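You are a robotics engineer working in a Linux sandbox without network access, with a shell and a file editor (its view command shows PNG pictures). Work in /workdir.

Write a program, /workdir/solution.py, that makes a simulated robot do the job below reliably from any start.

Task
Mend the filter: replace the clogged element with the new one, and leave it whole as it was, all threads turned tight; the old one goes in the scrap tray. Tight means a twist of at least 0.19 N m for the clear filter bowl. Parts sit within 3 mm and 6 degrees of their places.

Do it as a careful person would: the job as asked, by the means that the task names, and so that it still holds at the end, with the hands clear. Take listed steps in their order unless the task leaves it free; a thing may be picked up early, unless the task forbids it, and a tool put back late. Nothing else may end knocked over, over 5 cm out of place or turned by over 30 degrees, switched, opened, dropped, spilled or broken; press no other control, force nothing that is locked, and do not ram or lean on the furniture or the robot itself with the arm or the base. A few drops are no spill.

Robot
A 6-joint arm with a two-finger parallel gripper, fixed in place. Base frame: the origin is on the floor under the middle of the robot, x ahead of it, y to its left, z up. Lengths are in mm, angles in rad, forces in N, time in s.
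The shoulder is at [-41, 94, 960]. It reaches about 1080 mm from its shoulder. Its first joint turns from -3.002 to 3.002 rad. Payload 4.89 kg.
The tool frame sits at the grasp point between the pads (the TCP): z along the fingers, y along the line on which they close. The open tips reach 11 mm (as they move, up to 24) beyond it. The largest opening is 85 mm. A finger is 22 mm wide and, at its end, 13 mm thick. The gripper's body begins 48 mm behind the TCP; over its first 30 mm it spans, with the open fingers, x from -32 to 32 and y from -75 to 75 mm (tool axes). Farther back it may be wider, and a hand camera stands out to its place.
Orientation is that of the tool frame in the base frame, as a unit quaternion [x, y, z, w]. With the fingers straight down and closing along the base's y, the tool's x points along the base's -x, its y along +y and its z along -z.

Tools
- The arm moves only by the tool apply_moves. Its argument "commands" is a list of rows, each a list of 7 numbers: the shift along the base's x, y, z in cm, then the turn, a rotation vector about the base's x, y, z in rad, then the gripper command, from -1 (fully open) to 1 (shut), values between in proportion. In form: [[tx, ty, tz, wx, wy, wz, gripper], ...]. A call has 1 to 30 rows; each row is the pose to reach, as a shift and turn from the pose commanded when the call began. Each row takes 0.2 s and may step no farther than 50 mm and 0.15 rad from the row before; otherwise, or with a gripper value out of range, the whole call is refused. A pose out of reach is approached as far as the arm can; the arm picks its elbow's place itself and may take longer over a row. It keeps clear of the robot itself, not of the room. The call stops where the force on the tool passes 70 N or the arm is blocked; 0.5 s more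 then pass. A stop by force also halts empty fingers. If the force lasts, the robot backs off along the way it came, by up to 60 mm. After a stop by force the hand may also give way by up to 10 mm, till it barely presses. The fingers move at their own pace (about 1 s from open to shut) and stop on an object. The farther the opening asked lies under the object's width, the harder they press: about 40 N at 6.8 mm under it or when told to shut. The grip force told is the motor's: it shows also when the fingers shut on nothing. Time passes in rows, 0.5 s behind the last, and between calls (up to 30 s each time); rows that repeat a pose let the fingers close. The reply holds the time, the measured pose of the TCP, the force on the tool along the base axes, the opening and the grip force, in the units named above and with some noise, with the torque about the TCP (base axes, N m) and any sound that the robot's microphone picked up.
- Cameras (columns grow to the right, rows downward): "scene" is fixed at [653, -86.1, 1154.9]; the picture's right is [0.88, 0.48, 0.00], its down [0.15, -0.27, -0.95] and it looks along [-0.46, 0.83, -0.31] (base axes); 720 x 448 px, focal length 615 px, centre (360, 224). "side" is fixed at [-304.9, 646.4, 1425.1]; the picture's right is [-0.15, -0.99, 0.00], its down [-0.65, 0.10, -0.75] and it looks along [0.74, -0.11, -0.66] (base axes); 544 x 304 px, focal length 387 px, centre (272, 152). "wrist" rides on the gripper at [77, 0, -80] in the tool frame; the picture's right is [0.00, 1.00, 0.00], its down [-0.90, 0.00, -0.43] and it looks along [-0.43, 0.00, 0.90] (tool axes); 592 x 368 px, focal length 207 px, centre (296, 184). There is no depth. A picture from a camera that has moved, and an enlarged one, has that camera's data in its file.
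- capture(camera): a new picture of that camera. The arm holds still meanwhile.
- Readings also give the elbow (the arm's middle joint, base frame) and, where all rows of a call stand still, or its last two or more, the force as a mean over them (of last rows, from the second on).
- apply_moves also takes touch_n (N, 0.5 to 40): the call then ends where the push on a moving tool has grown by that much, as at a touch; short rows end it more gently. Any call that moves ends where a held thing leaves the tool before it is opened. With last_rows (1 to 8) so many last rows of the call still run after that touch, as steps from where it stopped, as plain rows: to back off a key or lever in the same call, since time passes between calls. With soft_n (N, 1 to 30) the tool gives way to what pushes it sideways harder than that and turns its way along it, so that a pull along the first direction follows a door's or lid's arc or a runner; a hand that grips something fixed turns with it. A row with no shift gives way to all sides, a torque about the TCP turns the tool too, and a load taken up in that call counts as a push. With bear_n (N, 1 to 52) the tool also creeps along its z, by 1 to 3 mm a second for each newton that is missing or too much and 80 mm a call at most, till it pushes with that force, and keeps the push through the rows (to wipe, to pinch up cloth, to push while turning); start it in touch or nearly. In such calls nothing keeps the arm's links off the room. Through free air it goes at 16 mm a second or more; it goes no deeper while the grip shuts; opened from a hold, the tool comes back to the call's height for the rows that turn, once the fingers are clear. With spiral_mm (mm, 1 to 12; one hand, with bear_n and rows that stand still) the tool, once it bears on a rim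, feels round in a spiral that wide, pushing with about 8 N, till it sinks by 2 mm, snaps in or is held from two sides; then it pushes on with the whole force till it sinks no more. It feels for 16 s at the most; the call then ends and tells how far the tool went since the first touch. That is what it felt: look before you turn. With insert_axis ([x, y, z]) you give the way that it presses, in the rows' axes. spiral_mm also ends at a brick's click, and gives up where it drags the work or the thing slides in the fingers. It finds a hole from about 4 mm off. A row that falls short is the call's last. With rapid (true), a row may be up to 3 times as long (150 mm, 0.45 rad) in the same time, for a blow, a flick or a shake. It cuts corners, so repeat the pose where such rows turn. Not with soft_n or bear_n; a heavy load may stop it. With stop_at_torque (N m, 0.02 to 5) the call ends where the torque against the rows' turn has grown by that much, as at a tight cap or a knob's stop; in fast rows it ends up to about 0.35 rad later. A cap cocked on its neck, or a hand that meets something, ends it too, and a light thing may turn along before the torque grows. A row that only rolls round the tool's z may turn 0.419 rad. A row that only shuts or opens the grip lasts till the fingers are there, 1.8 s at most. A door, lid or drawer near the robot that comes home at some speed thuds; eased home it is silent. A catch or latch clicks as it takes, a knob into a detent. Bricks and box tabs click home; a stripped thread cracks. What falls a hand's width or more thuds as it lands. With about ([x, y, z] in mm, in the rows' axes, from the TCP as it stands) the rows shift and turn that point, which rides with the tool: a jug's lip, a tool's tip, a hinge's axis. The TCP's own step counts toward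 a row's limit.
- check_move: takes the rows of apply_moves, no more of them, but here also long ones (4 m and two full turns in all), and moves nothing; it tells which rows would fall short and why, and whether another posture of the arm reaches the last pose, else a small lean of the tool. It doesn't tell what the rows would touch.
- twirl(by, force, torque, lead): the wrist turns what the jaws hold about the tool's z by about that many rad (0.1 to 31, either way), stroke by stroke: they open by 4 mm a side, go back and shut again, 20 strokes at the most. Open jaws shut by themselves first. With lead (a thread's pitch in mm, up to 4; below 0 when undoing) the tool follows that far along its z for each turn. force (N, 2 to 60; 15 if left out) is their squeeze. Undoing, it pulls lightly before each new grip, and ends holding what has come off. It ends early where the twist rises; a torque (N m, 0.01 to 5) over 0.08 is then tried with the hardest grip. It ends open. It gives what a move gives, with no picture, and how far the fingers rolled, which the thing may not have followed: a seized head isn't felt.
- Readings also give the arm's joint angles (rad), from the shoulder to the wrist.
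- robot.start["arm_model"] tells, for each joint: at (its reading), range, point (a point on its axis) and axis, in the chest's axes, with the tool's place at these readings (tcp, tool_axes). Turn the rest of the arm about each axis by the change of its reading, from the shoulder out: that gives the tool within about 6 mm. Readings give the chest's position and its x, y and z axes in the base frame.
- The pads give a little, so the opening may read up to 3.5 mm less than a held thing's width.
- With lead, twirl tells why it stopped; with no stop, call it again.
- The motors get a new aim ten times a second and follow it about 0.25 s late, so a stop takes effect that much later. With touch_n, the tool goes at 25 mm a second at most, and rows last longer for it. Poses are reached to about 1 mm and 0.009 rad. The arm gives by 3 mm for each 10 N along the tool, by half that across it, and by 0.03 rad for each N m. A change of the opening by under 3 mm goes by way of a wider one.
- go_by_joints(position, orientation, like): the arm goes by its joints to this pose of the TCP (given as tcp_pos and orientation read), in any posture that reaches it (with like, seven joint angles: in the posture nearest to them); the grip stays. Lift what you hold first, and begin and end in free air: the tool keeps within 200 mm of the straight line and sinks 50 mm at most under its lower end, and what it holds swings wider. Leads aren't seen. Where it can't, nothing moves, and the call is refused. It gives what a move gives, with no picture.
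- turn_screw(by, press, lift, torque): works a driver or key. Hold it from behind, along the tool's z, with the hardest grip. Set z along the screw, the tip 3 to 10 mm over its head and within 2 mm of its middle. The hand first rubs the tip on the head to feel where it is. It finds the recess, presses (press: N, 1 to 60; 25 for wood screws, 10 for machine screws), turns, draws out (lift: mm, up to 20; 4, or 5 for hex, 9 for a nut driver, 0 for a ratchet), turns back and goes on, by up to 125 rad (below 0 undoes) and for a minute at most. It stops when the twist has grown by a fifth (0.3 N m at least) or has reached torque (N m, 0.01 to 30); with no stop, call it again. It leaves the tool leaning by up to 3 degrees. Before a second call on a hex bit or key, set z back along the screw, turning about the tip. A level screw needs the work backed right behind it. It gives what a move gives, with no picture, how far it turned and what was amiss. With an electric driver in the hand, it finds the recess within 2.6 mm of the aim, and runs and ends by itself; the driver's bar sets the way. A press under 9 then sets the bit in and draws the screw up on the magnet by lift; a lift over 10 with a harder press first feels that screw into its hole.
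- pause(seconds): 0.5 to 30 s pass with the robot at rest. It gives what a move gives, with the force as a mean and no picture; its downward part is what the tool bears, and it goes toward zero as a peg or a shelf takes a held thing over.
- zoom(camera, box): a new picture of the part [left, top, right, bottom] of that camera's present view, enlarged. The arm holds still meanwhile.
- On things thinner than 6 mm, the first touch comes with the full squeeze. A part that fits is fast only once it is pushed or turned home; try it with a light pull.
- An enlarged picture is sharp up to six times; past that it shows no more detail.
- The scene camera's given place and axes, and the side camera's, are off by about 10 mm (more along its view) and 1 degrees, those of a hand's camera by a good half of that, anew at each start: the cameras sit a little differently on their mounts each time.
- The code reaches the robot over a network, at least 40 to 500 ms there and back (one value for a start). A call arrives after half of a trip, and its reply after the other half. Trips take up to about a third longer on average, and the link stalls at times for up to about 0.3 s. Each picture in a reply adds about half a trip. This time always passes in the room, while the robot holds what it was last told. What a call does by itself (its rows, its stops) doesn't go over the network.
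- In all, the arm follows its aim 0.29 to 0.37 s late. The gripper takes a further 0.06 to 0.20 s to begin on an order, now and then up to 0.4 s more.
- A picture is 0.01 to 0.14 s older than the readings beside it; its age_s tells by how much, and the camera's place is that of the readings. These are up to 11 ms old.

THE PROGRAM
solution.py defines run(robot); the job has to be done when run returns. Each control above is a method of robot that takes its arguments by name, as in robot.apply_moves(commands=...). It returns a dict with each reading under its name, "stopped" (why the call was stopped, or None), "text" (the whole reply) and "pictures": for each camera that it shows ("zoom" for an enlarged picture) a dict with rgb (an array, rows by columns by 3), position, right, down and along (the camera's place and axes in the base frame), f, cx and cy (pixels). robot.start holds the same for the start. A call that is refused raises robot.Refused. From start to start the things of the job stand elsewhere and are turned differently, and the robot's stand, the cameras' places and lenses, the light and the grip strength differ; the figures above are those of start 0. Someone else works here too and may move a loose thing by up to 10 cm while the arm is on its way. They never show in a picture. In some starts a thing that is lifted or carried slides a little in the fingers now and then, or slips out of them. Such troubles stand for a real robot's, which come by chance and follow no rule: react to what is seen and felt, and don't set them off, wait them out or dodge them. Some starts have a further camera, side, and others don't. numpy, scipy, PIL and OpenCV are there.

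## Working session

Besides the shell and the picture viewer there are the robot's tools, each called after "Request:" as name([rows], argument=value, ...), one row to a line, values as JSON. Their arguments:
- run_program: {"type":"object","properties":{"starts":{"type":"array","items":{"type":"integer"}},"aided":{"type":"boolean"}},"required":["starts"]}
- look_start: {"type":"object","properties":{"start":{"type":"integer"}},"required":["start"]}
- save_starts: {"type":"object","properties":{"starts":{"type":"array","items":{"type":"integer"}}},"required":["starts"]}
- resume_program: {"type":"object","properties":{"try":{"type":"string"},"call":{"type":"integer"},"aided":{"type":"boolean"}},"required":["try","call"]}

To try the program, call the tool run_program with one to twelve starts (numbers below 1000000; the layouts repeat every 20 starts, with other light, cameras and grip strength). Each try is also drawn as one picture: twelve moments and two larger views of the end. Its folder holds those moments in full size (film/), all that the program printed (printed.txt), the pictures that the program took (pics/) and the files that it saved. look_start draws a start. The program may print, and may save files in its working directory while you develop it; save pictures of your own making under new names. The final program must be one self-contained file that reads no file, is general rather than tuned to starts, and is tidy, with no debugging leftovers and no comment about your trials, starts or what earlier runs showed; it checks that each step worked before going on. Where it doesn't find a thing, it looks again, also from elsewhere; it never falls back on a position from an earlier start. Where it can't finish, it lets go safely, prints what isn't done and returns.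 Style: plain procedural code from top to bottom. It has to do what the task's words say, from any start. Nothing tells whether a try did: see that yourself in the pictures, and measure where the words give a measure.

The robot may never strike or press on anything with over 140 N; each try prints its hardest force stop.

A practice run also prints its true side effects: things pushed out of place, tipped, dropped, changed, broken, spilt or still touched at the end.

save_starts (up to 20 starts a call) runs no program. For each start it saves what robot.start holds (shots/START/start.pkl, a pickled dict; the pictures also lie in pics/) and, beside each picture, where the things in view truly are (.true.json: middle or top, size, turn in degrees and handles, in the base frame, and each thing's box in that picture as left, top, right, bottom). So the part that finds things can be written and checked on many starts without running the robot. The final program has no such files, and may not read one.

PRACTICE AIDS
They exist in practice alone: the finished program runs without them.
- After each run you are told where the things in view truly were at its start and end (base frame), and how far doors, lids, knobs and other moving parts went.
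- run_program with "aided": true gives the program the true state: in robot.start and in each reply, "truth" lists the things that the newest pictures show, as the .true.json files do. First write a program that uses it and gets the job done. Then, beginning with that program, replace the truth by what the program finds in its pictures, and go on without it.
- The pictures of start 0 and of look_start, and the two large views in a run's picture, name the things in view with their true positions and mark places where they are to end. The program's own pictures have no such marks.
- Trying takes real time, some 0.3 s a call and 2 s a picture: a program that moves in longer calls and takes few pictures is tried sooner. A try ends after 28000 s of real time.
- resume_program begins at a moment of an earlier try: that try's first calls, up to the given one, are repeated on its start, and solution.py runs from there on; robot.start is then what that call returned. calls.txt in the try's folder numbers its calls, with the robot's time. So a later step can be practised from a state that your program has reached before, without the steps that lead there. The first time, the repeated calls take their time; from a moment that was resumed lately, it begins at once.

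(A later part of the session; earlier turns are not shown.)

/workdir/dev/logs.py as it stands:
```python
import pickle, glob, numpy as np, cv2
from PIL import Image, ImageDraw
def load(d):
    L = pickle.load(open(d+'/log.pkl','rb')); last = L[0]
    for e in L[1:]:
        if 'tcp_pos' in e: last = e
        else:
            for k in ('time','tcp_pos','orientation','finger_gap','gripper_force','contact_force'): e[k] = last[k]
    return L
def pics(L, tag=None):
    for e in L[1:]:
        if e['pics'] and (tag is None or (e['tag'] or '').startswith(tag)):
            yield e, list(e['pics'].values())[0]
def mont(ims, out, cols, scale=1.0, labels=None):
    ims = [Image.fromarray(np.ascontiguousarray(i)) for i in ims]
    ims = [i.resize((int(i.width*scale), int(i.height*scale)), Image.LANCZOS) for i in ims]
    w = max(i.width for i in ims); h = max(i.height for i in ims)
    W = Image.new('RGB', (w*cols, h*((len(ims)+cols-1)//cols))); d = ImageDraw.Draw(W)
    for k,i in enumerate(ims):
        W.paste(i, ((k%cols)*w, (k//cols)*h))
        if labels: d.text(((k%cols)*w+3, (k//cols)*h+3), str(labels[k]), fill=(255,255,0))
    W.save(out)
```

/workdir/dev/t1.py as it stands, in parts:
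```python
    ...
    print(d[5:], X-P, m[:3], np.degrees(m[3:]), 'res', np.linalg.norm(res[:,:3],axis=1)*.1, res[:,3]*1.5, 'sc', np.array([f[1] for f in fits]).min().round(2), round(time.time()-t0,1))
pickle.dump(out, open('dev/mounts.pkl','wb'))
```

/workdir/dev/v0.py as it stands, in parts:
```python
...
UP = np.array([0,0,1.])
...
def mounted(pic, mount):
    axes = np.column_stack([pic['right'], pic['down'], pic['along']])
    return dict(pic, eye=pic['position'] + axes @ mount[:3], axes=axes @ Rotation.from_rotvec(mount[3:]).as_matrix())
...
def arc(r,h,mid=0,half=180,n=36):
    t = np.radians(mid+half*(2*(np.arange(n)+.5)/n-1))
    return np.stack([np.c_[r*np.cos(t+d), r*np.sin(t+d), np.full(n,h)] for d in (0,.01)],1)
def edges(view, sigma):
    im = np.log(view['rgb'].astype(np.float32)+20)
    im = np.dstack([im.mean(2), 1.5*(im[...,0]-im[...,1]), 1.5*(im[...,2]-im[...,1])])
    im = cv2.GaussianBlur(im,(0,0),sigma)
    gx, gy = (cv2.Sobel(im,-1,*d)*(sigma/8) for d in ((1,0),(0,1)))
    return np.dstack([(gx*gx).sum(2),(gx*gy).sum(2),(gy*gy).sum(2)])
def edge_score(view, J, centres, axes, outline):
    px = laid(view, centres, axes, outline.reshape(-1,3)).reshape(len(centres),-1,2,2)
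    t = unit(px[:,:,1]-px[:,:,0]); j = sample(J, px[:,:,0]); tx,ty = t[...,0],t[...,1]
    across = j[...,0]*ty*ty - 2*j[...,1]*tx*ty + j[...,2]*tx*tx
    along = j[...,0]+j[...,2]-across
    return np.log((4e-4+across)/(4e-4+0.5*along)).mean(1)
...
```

View /workdir/pics/scenes.png

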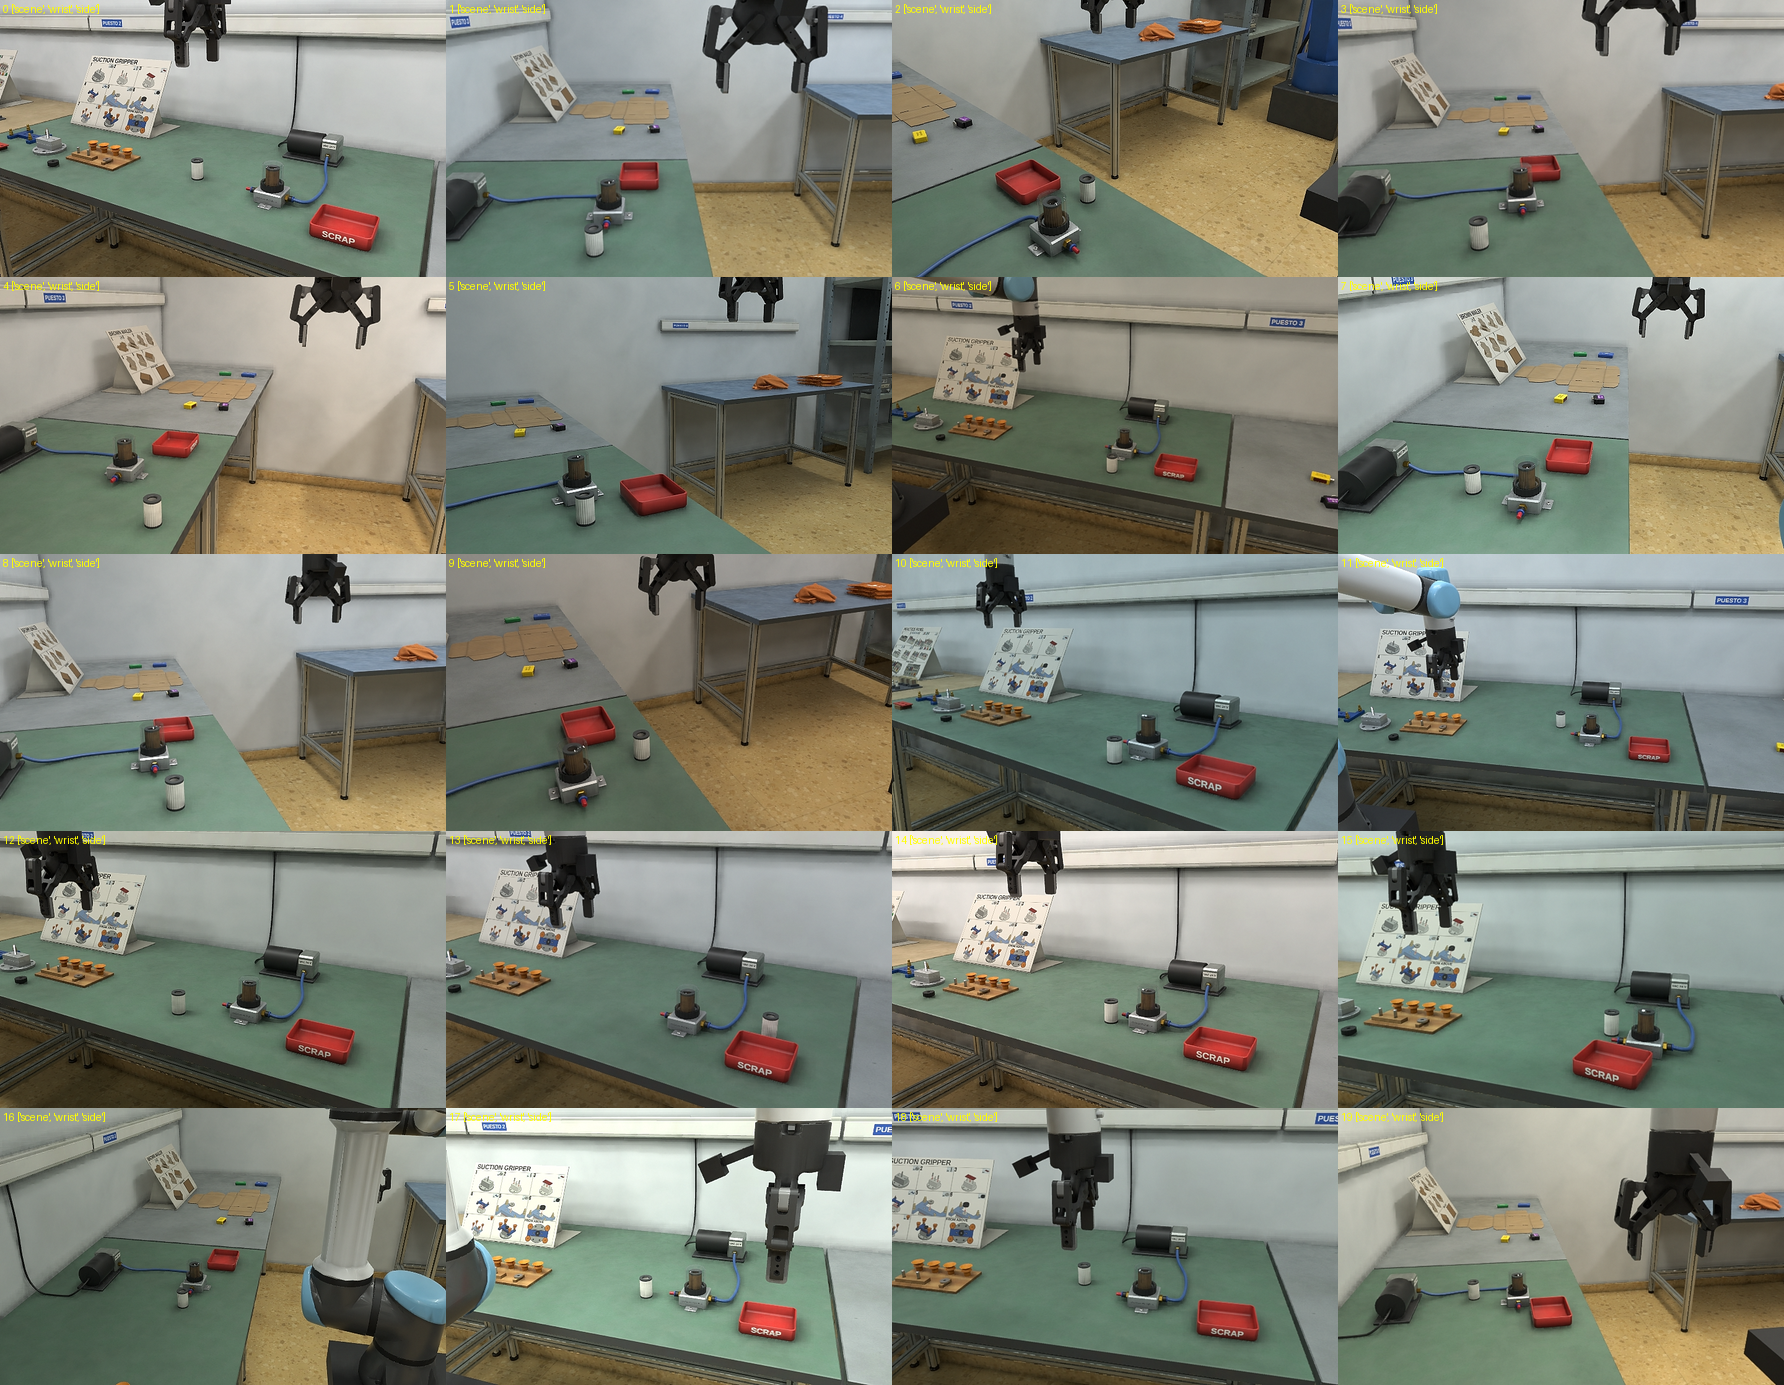

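View /workdir/pics/surveys.png

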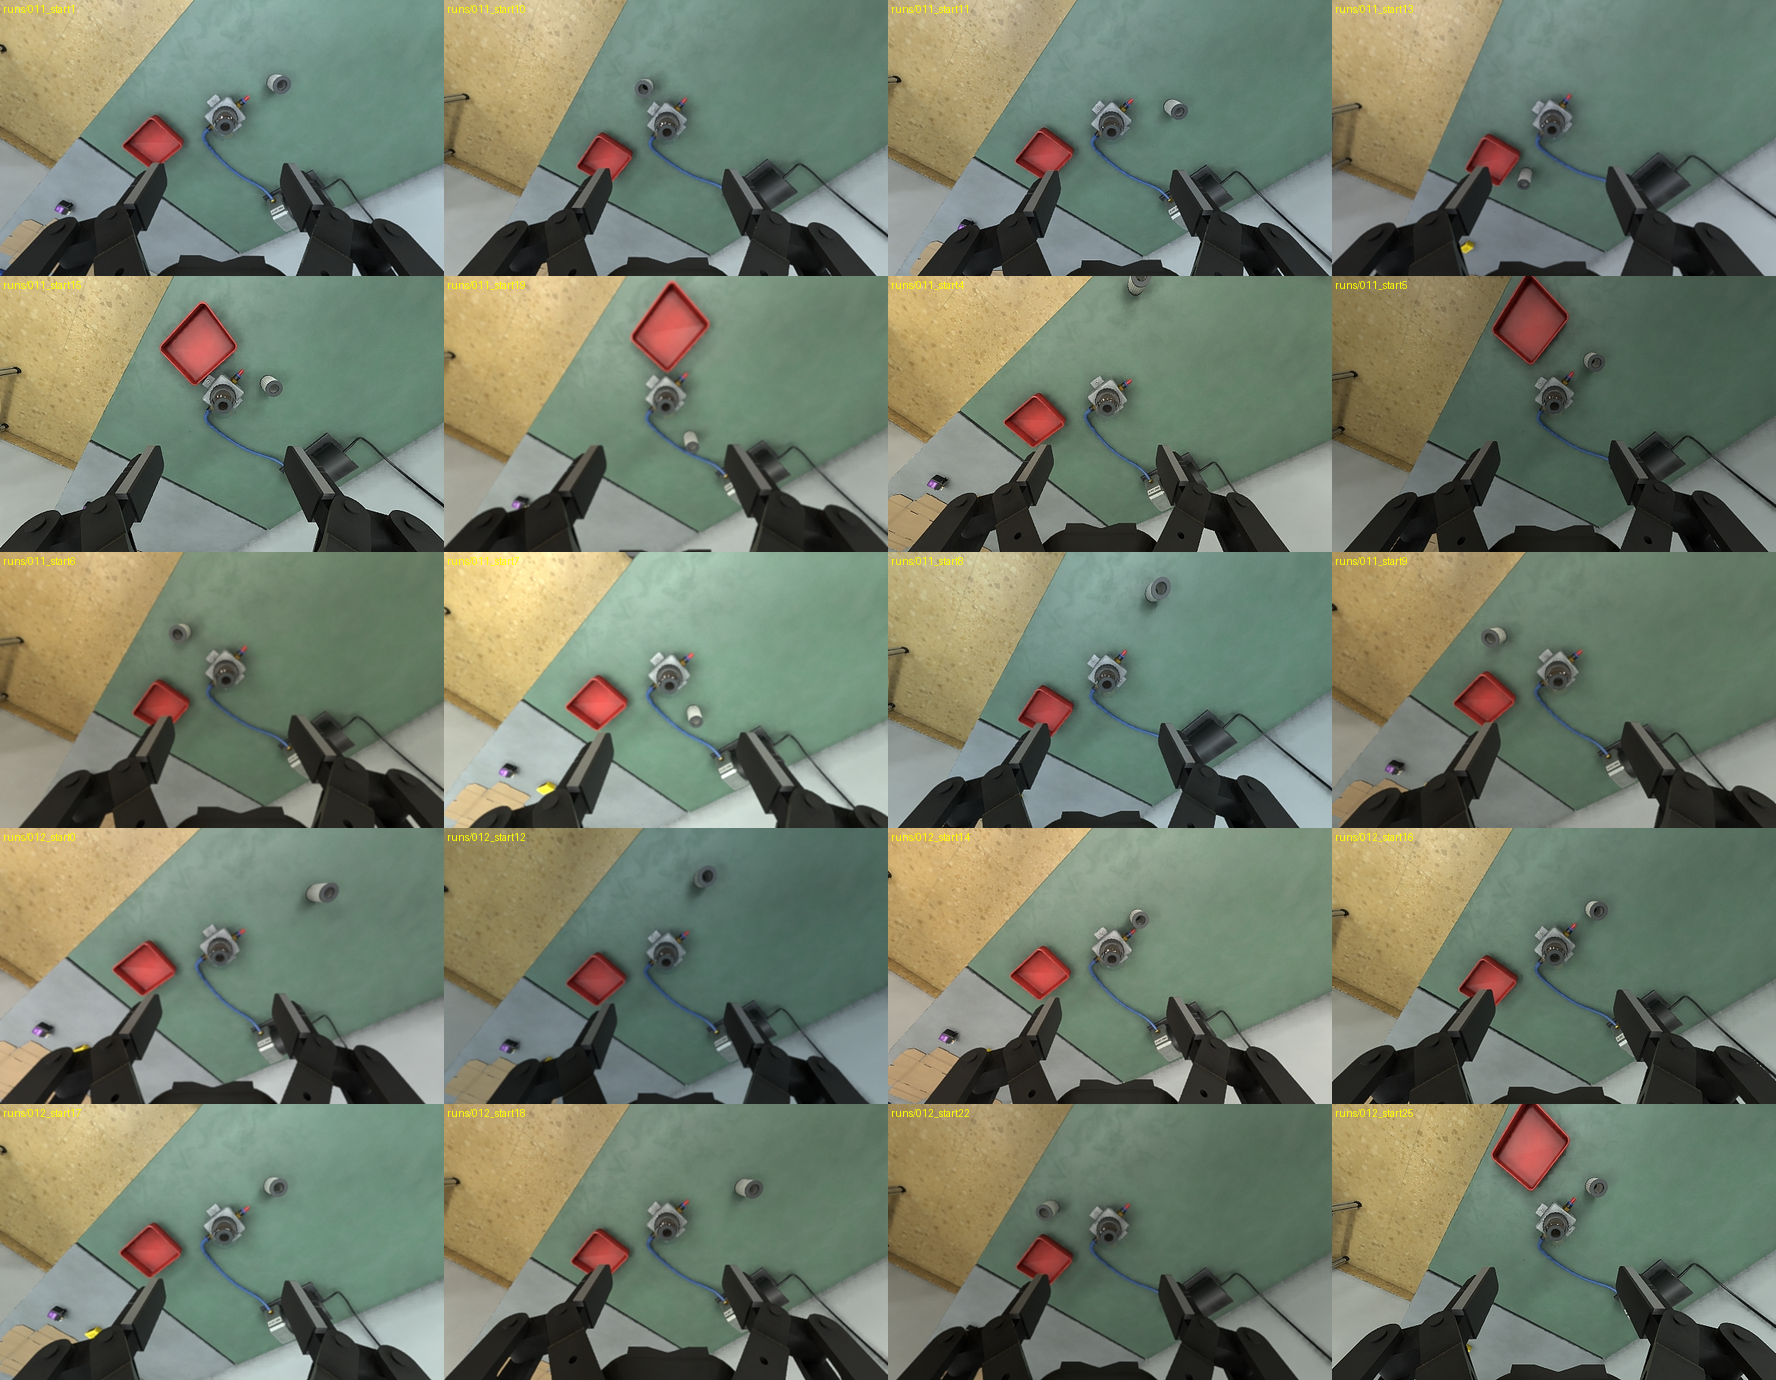

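```bash
cd /workdir && cat > dev/m2.py <<'E'
import sys; sys.path.insert(0,'dev')
from logs import *
ims=[];lab=[]
for d in ['runs/011_start5','runs/012_start17','runs/011_start13']:
    L=load(d)
    for tag,idx in (('pick clear',0),('pick clear',1),('inhand clear',0),('inhand clear',-1),('pick new',0),('pick new',1),('inhand new',0),('inhand new',-2)):
        ps=list(pics(L,tag)); ims.append(ps[idx][1]['rgb']); lab.append(d[5:]+' '+tag)
mont(ims,'pics/close.png',4,0.75,lab)
E
python3 dev/m2.py; grep -rn "check_move" runs/*/calls.txt | head -3
```

```text
(no output)
```

View /workdir/pics/close.png

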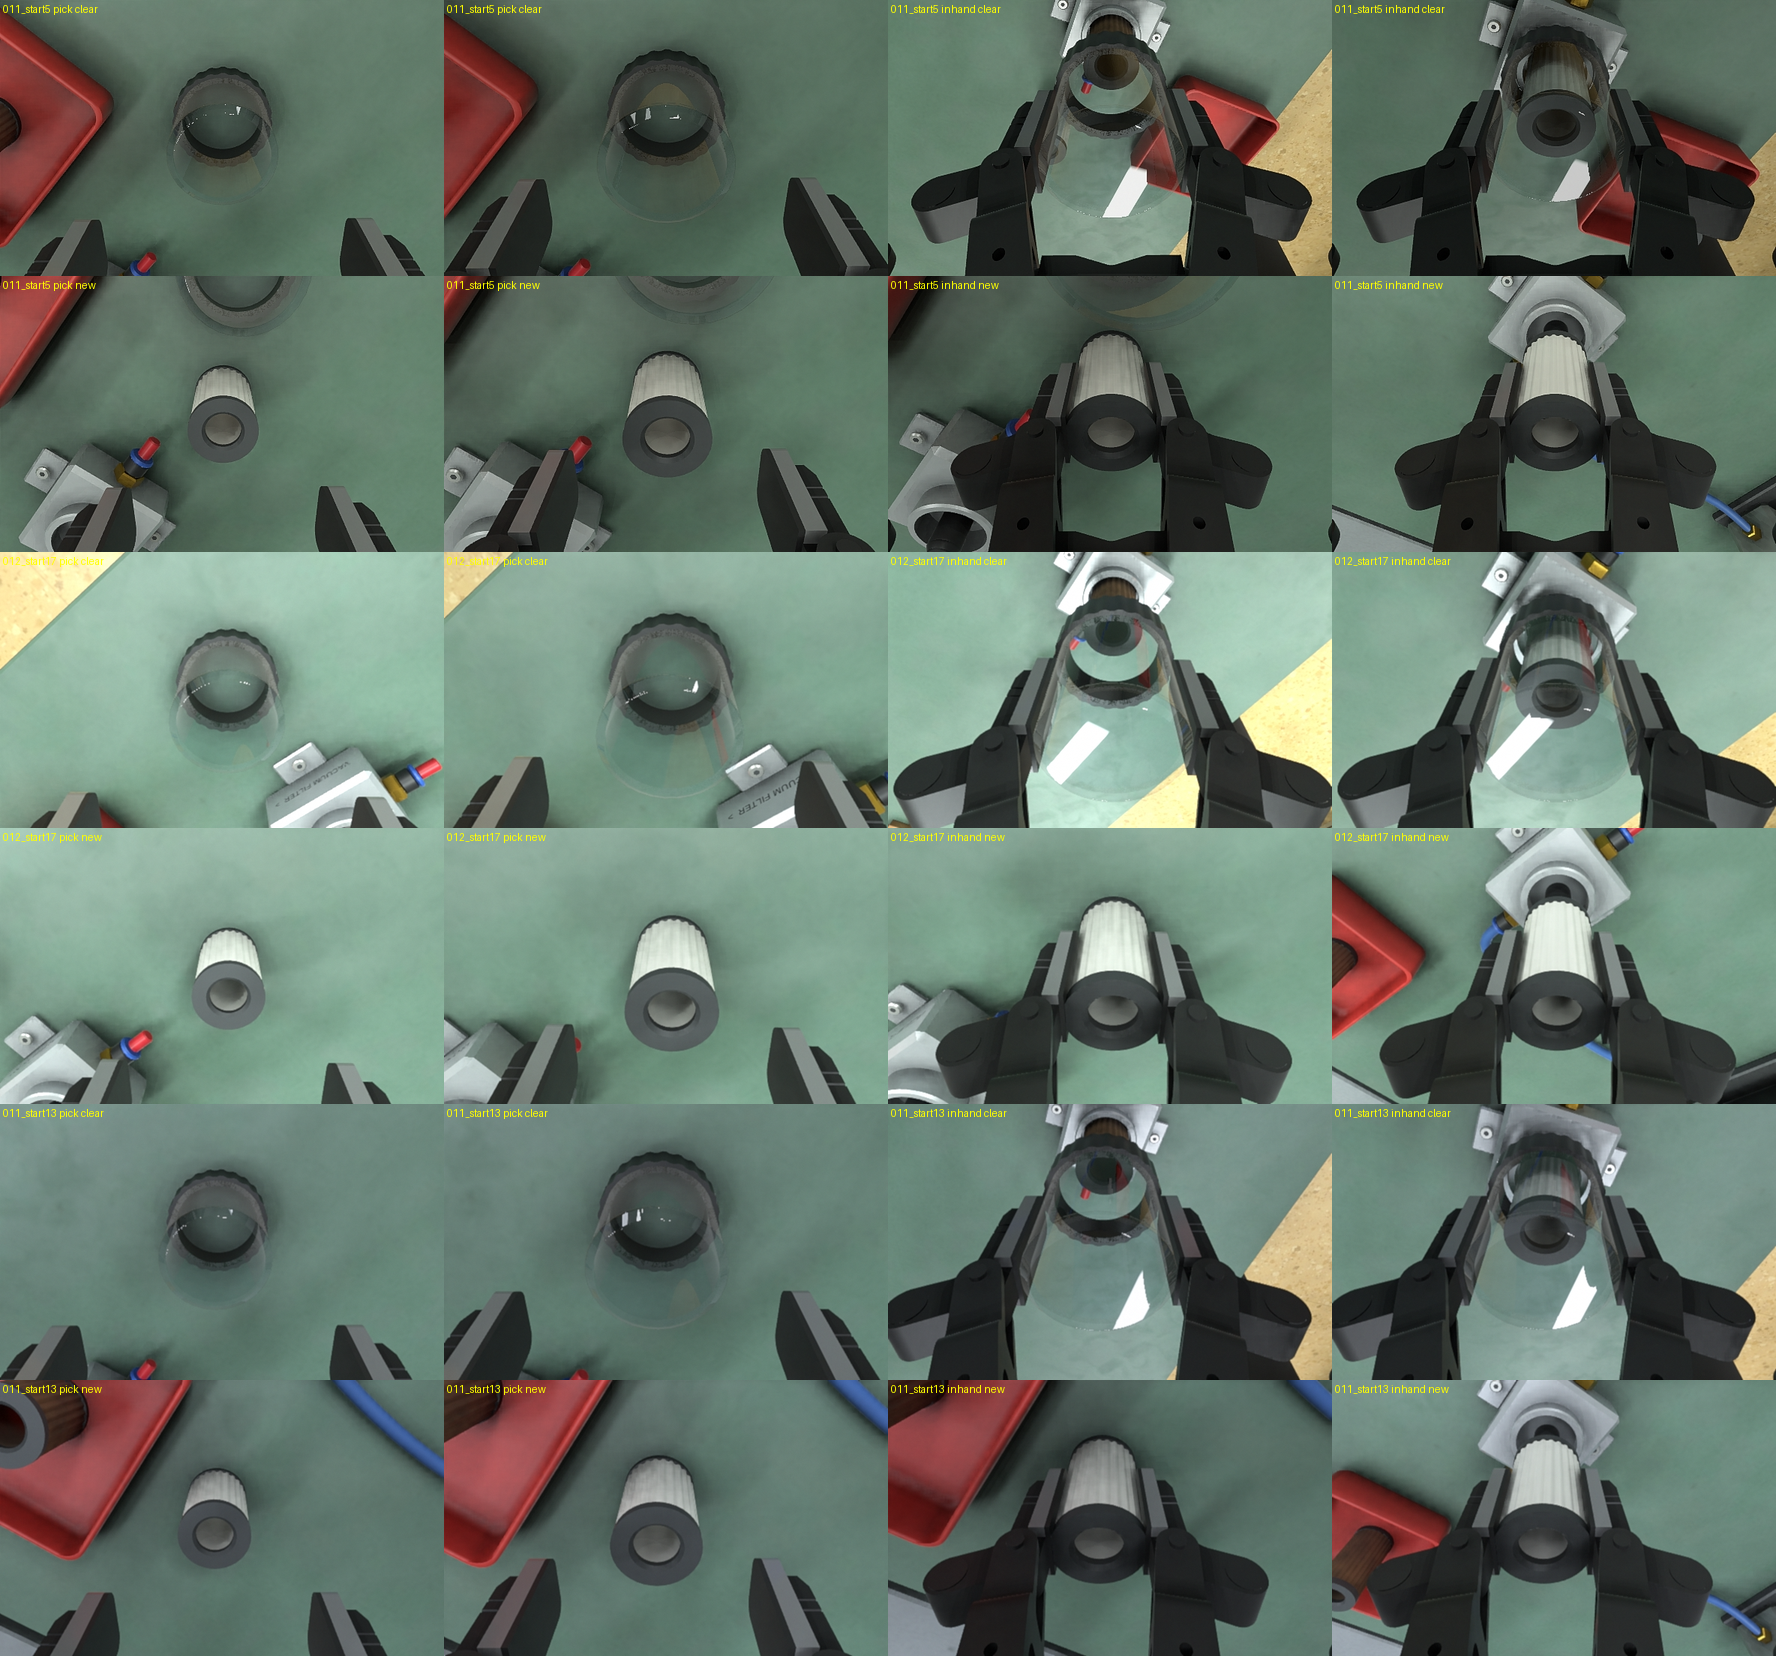

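```bash
cd /workdir && cat > dev/heat.py <<'E'
import sys, time; sys.path.insert(0,'dev')
from logs import *
from v0 import *
import matplotlib; matplotlib.use('Agg'); import matplotlib.pyplot as plt
M=pickle.load(open('dev/mounts.pkl','rb'))
name=sys.argv[1]; tags=sys.argv[2:]
big = name=='clear'
rs=np.arange(18,31,.25) if big else np.arange(5,19,.25); hs=np.arange(-36,37,.5)
secs=[(0,30),(55,25),(90,15),(125,25),(180,30)]
fig,ax=plt.subplots(len(tags),len(secs),figsize=(18,9*len(tags)),squeeze=False)
for ti,tag in enumerate(tags):
  acc=np.zeros((len(secs),len(hs),len(rs))); n=0
  for d in sorted(M)[::2]:
    L=load(d)
    for e,p in list(pics(L,tag))[:2]:
        t=[t for t in e['truth'] if t['name'].startswith(name)]
        if not t or t[0]['tilt']>1: continue
        c=np.array(t[0]['centre'],float); v=mounted(p,M[d]); ppm=v['f']/((c-v['eye'])@v['axes'][:,2])
        J=edges(v,max(1,.3*ppm)); n+=1
        for si,(mid,half) in enumerate(secs):
            for ri,r in enumerate(rs):
                o=np.concatenate([arc(r,0,mid,half,6),arc(r,0,-mid,half,6)])
                C=c+hs[:,None]*UP
                acc[si,:,ri]+=edge_score(v,J,C,np.broadcast_to(UP,C.shape),o)
  for si in range(len(secs)):
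    im=ax[ti,si].imshow(acc[si]/n,origin='lower',extent=[rs[0]-.125,rs[-1]+.125,hs[0]-.25,hs[-1]+.25],aspect='auto',vmin=0,vmax=3); ax[ti,si].set_title(f'{tag} {secs[si]}'); ax[ti,si].grid(alpha=.3); ax[ti,si].set_yticks(range(-36,37,4))
plt.tight_layout(); plt.savefig(f'pics/heat_{name}.png',dpi=85)
E
python3 -c "import matplotlib" && time python3 dev/heat.py clear "pick clear" "inhand clear"
```

```text
Traceback (most recent call last):
  File "<string>", line 1, in <module>
    import matplotlib
ModuleNotFoundError: No module named 'matplotlib'
```

```bash
cd /workdir && cat > dev/heat.py <<'E'
import sys, time; sys.path.insert(0,'dev')
from logs import *
from v0 import *
M=pickle.load(open('dev/mounts.pkl','rb'))
name=sys.argv[1]; tags=sys.argv[2:]
big = name=='clear'
rs=np.arange(18,31,.25) if big else np.arange(6,19,.25); hs=np.arange(-36,37,.5)
secs=[(0,30),(55,25),(90,15),(125,25),(180,30)]
ims=[];lab=[]
for ti,tag in enumerate(tags):
  acc=np.zeros((len(secs),len(hs),len(rs))); n=0
  for d in sorted(M)[::2]:
    L=load(d)
    for e,p in list(pics(L,tag))[:2] if 'pick' in tag else list(pics(L,tag))[1:3]:
        t=[t for t in e['truth'] if t['name'].startswith(name)]
        if not t or t[0]['tilt']>1: continue
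        c=np.array(t[0]['centre'],float); v=mounted(p,M[d]); ppm=v['f']/((c-v['eye'])@v['axes'][:,2])
        J=edges(v,max(1,.3*ppm)); n+=1
        for si,(mid,half) in enumerate(secs):
            for ri,r in enumerate(rs):
                o=np.concatenate([arc(r,0,mid,half,6),arc(r,0,-mid,half,6)])
                C=c+hs[:,None]*UP
                acc[si,:,ri]+=edge_score(v,J,C,np.broadcast_to(UP,C.shape),o)
  for si in range(len(secs)):
    a=np.clip(acc[si]/n/2.5,0,1)[::-1]
    im=cv2.applyColorMap((a*255).astype(np.uint8),cv2.COLORMAP_VIRIDIS)[...,::-1]
    im=np.ascontiguousarray(cv2.resize(im,None,fx=6,fy=5,interpolation=cv2.INTER_NEAREST))
    for h in range(-36,37,4):
        y=int((hs[-1]-h)/.5*5+2); cv2.line(im,(0,y),(im.shape[1],y),(120,120,120),1); cv2.putText(im,str(h),(0,y),0,.4,(255,255,255))
    for r in np.arange(rs[0],rs[-1],2):
        x=int((r-rs[0])/.25*6+3); cv2.line(im,(x,0),(x,im.shape[0]),(120,120,120),1); cv2.putText(im,str(int(r)),(x,im.shape[0]-18),0,.4,(255,255,255))
    ims.append(im); lab.append(f'      {tag} {secs[si]}')
mont(ims,f'pics/heat_{name}.png',5,1,lab)
E
time python3 dev/heat.py clear "pick clear" "inhand clear" && python3 dev/heat.py new "pick new" "inhand new"; ls pics/heat*
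```

```text
pics/heat_clear.png
pics/heat_new.png
real	0m18.591s
user	0m16.743s
sys	0m1.883s
```

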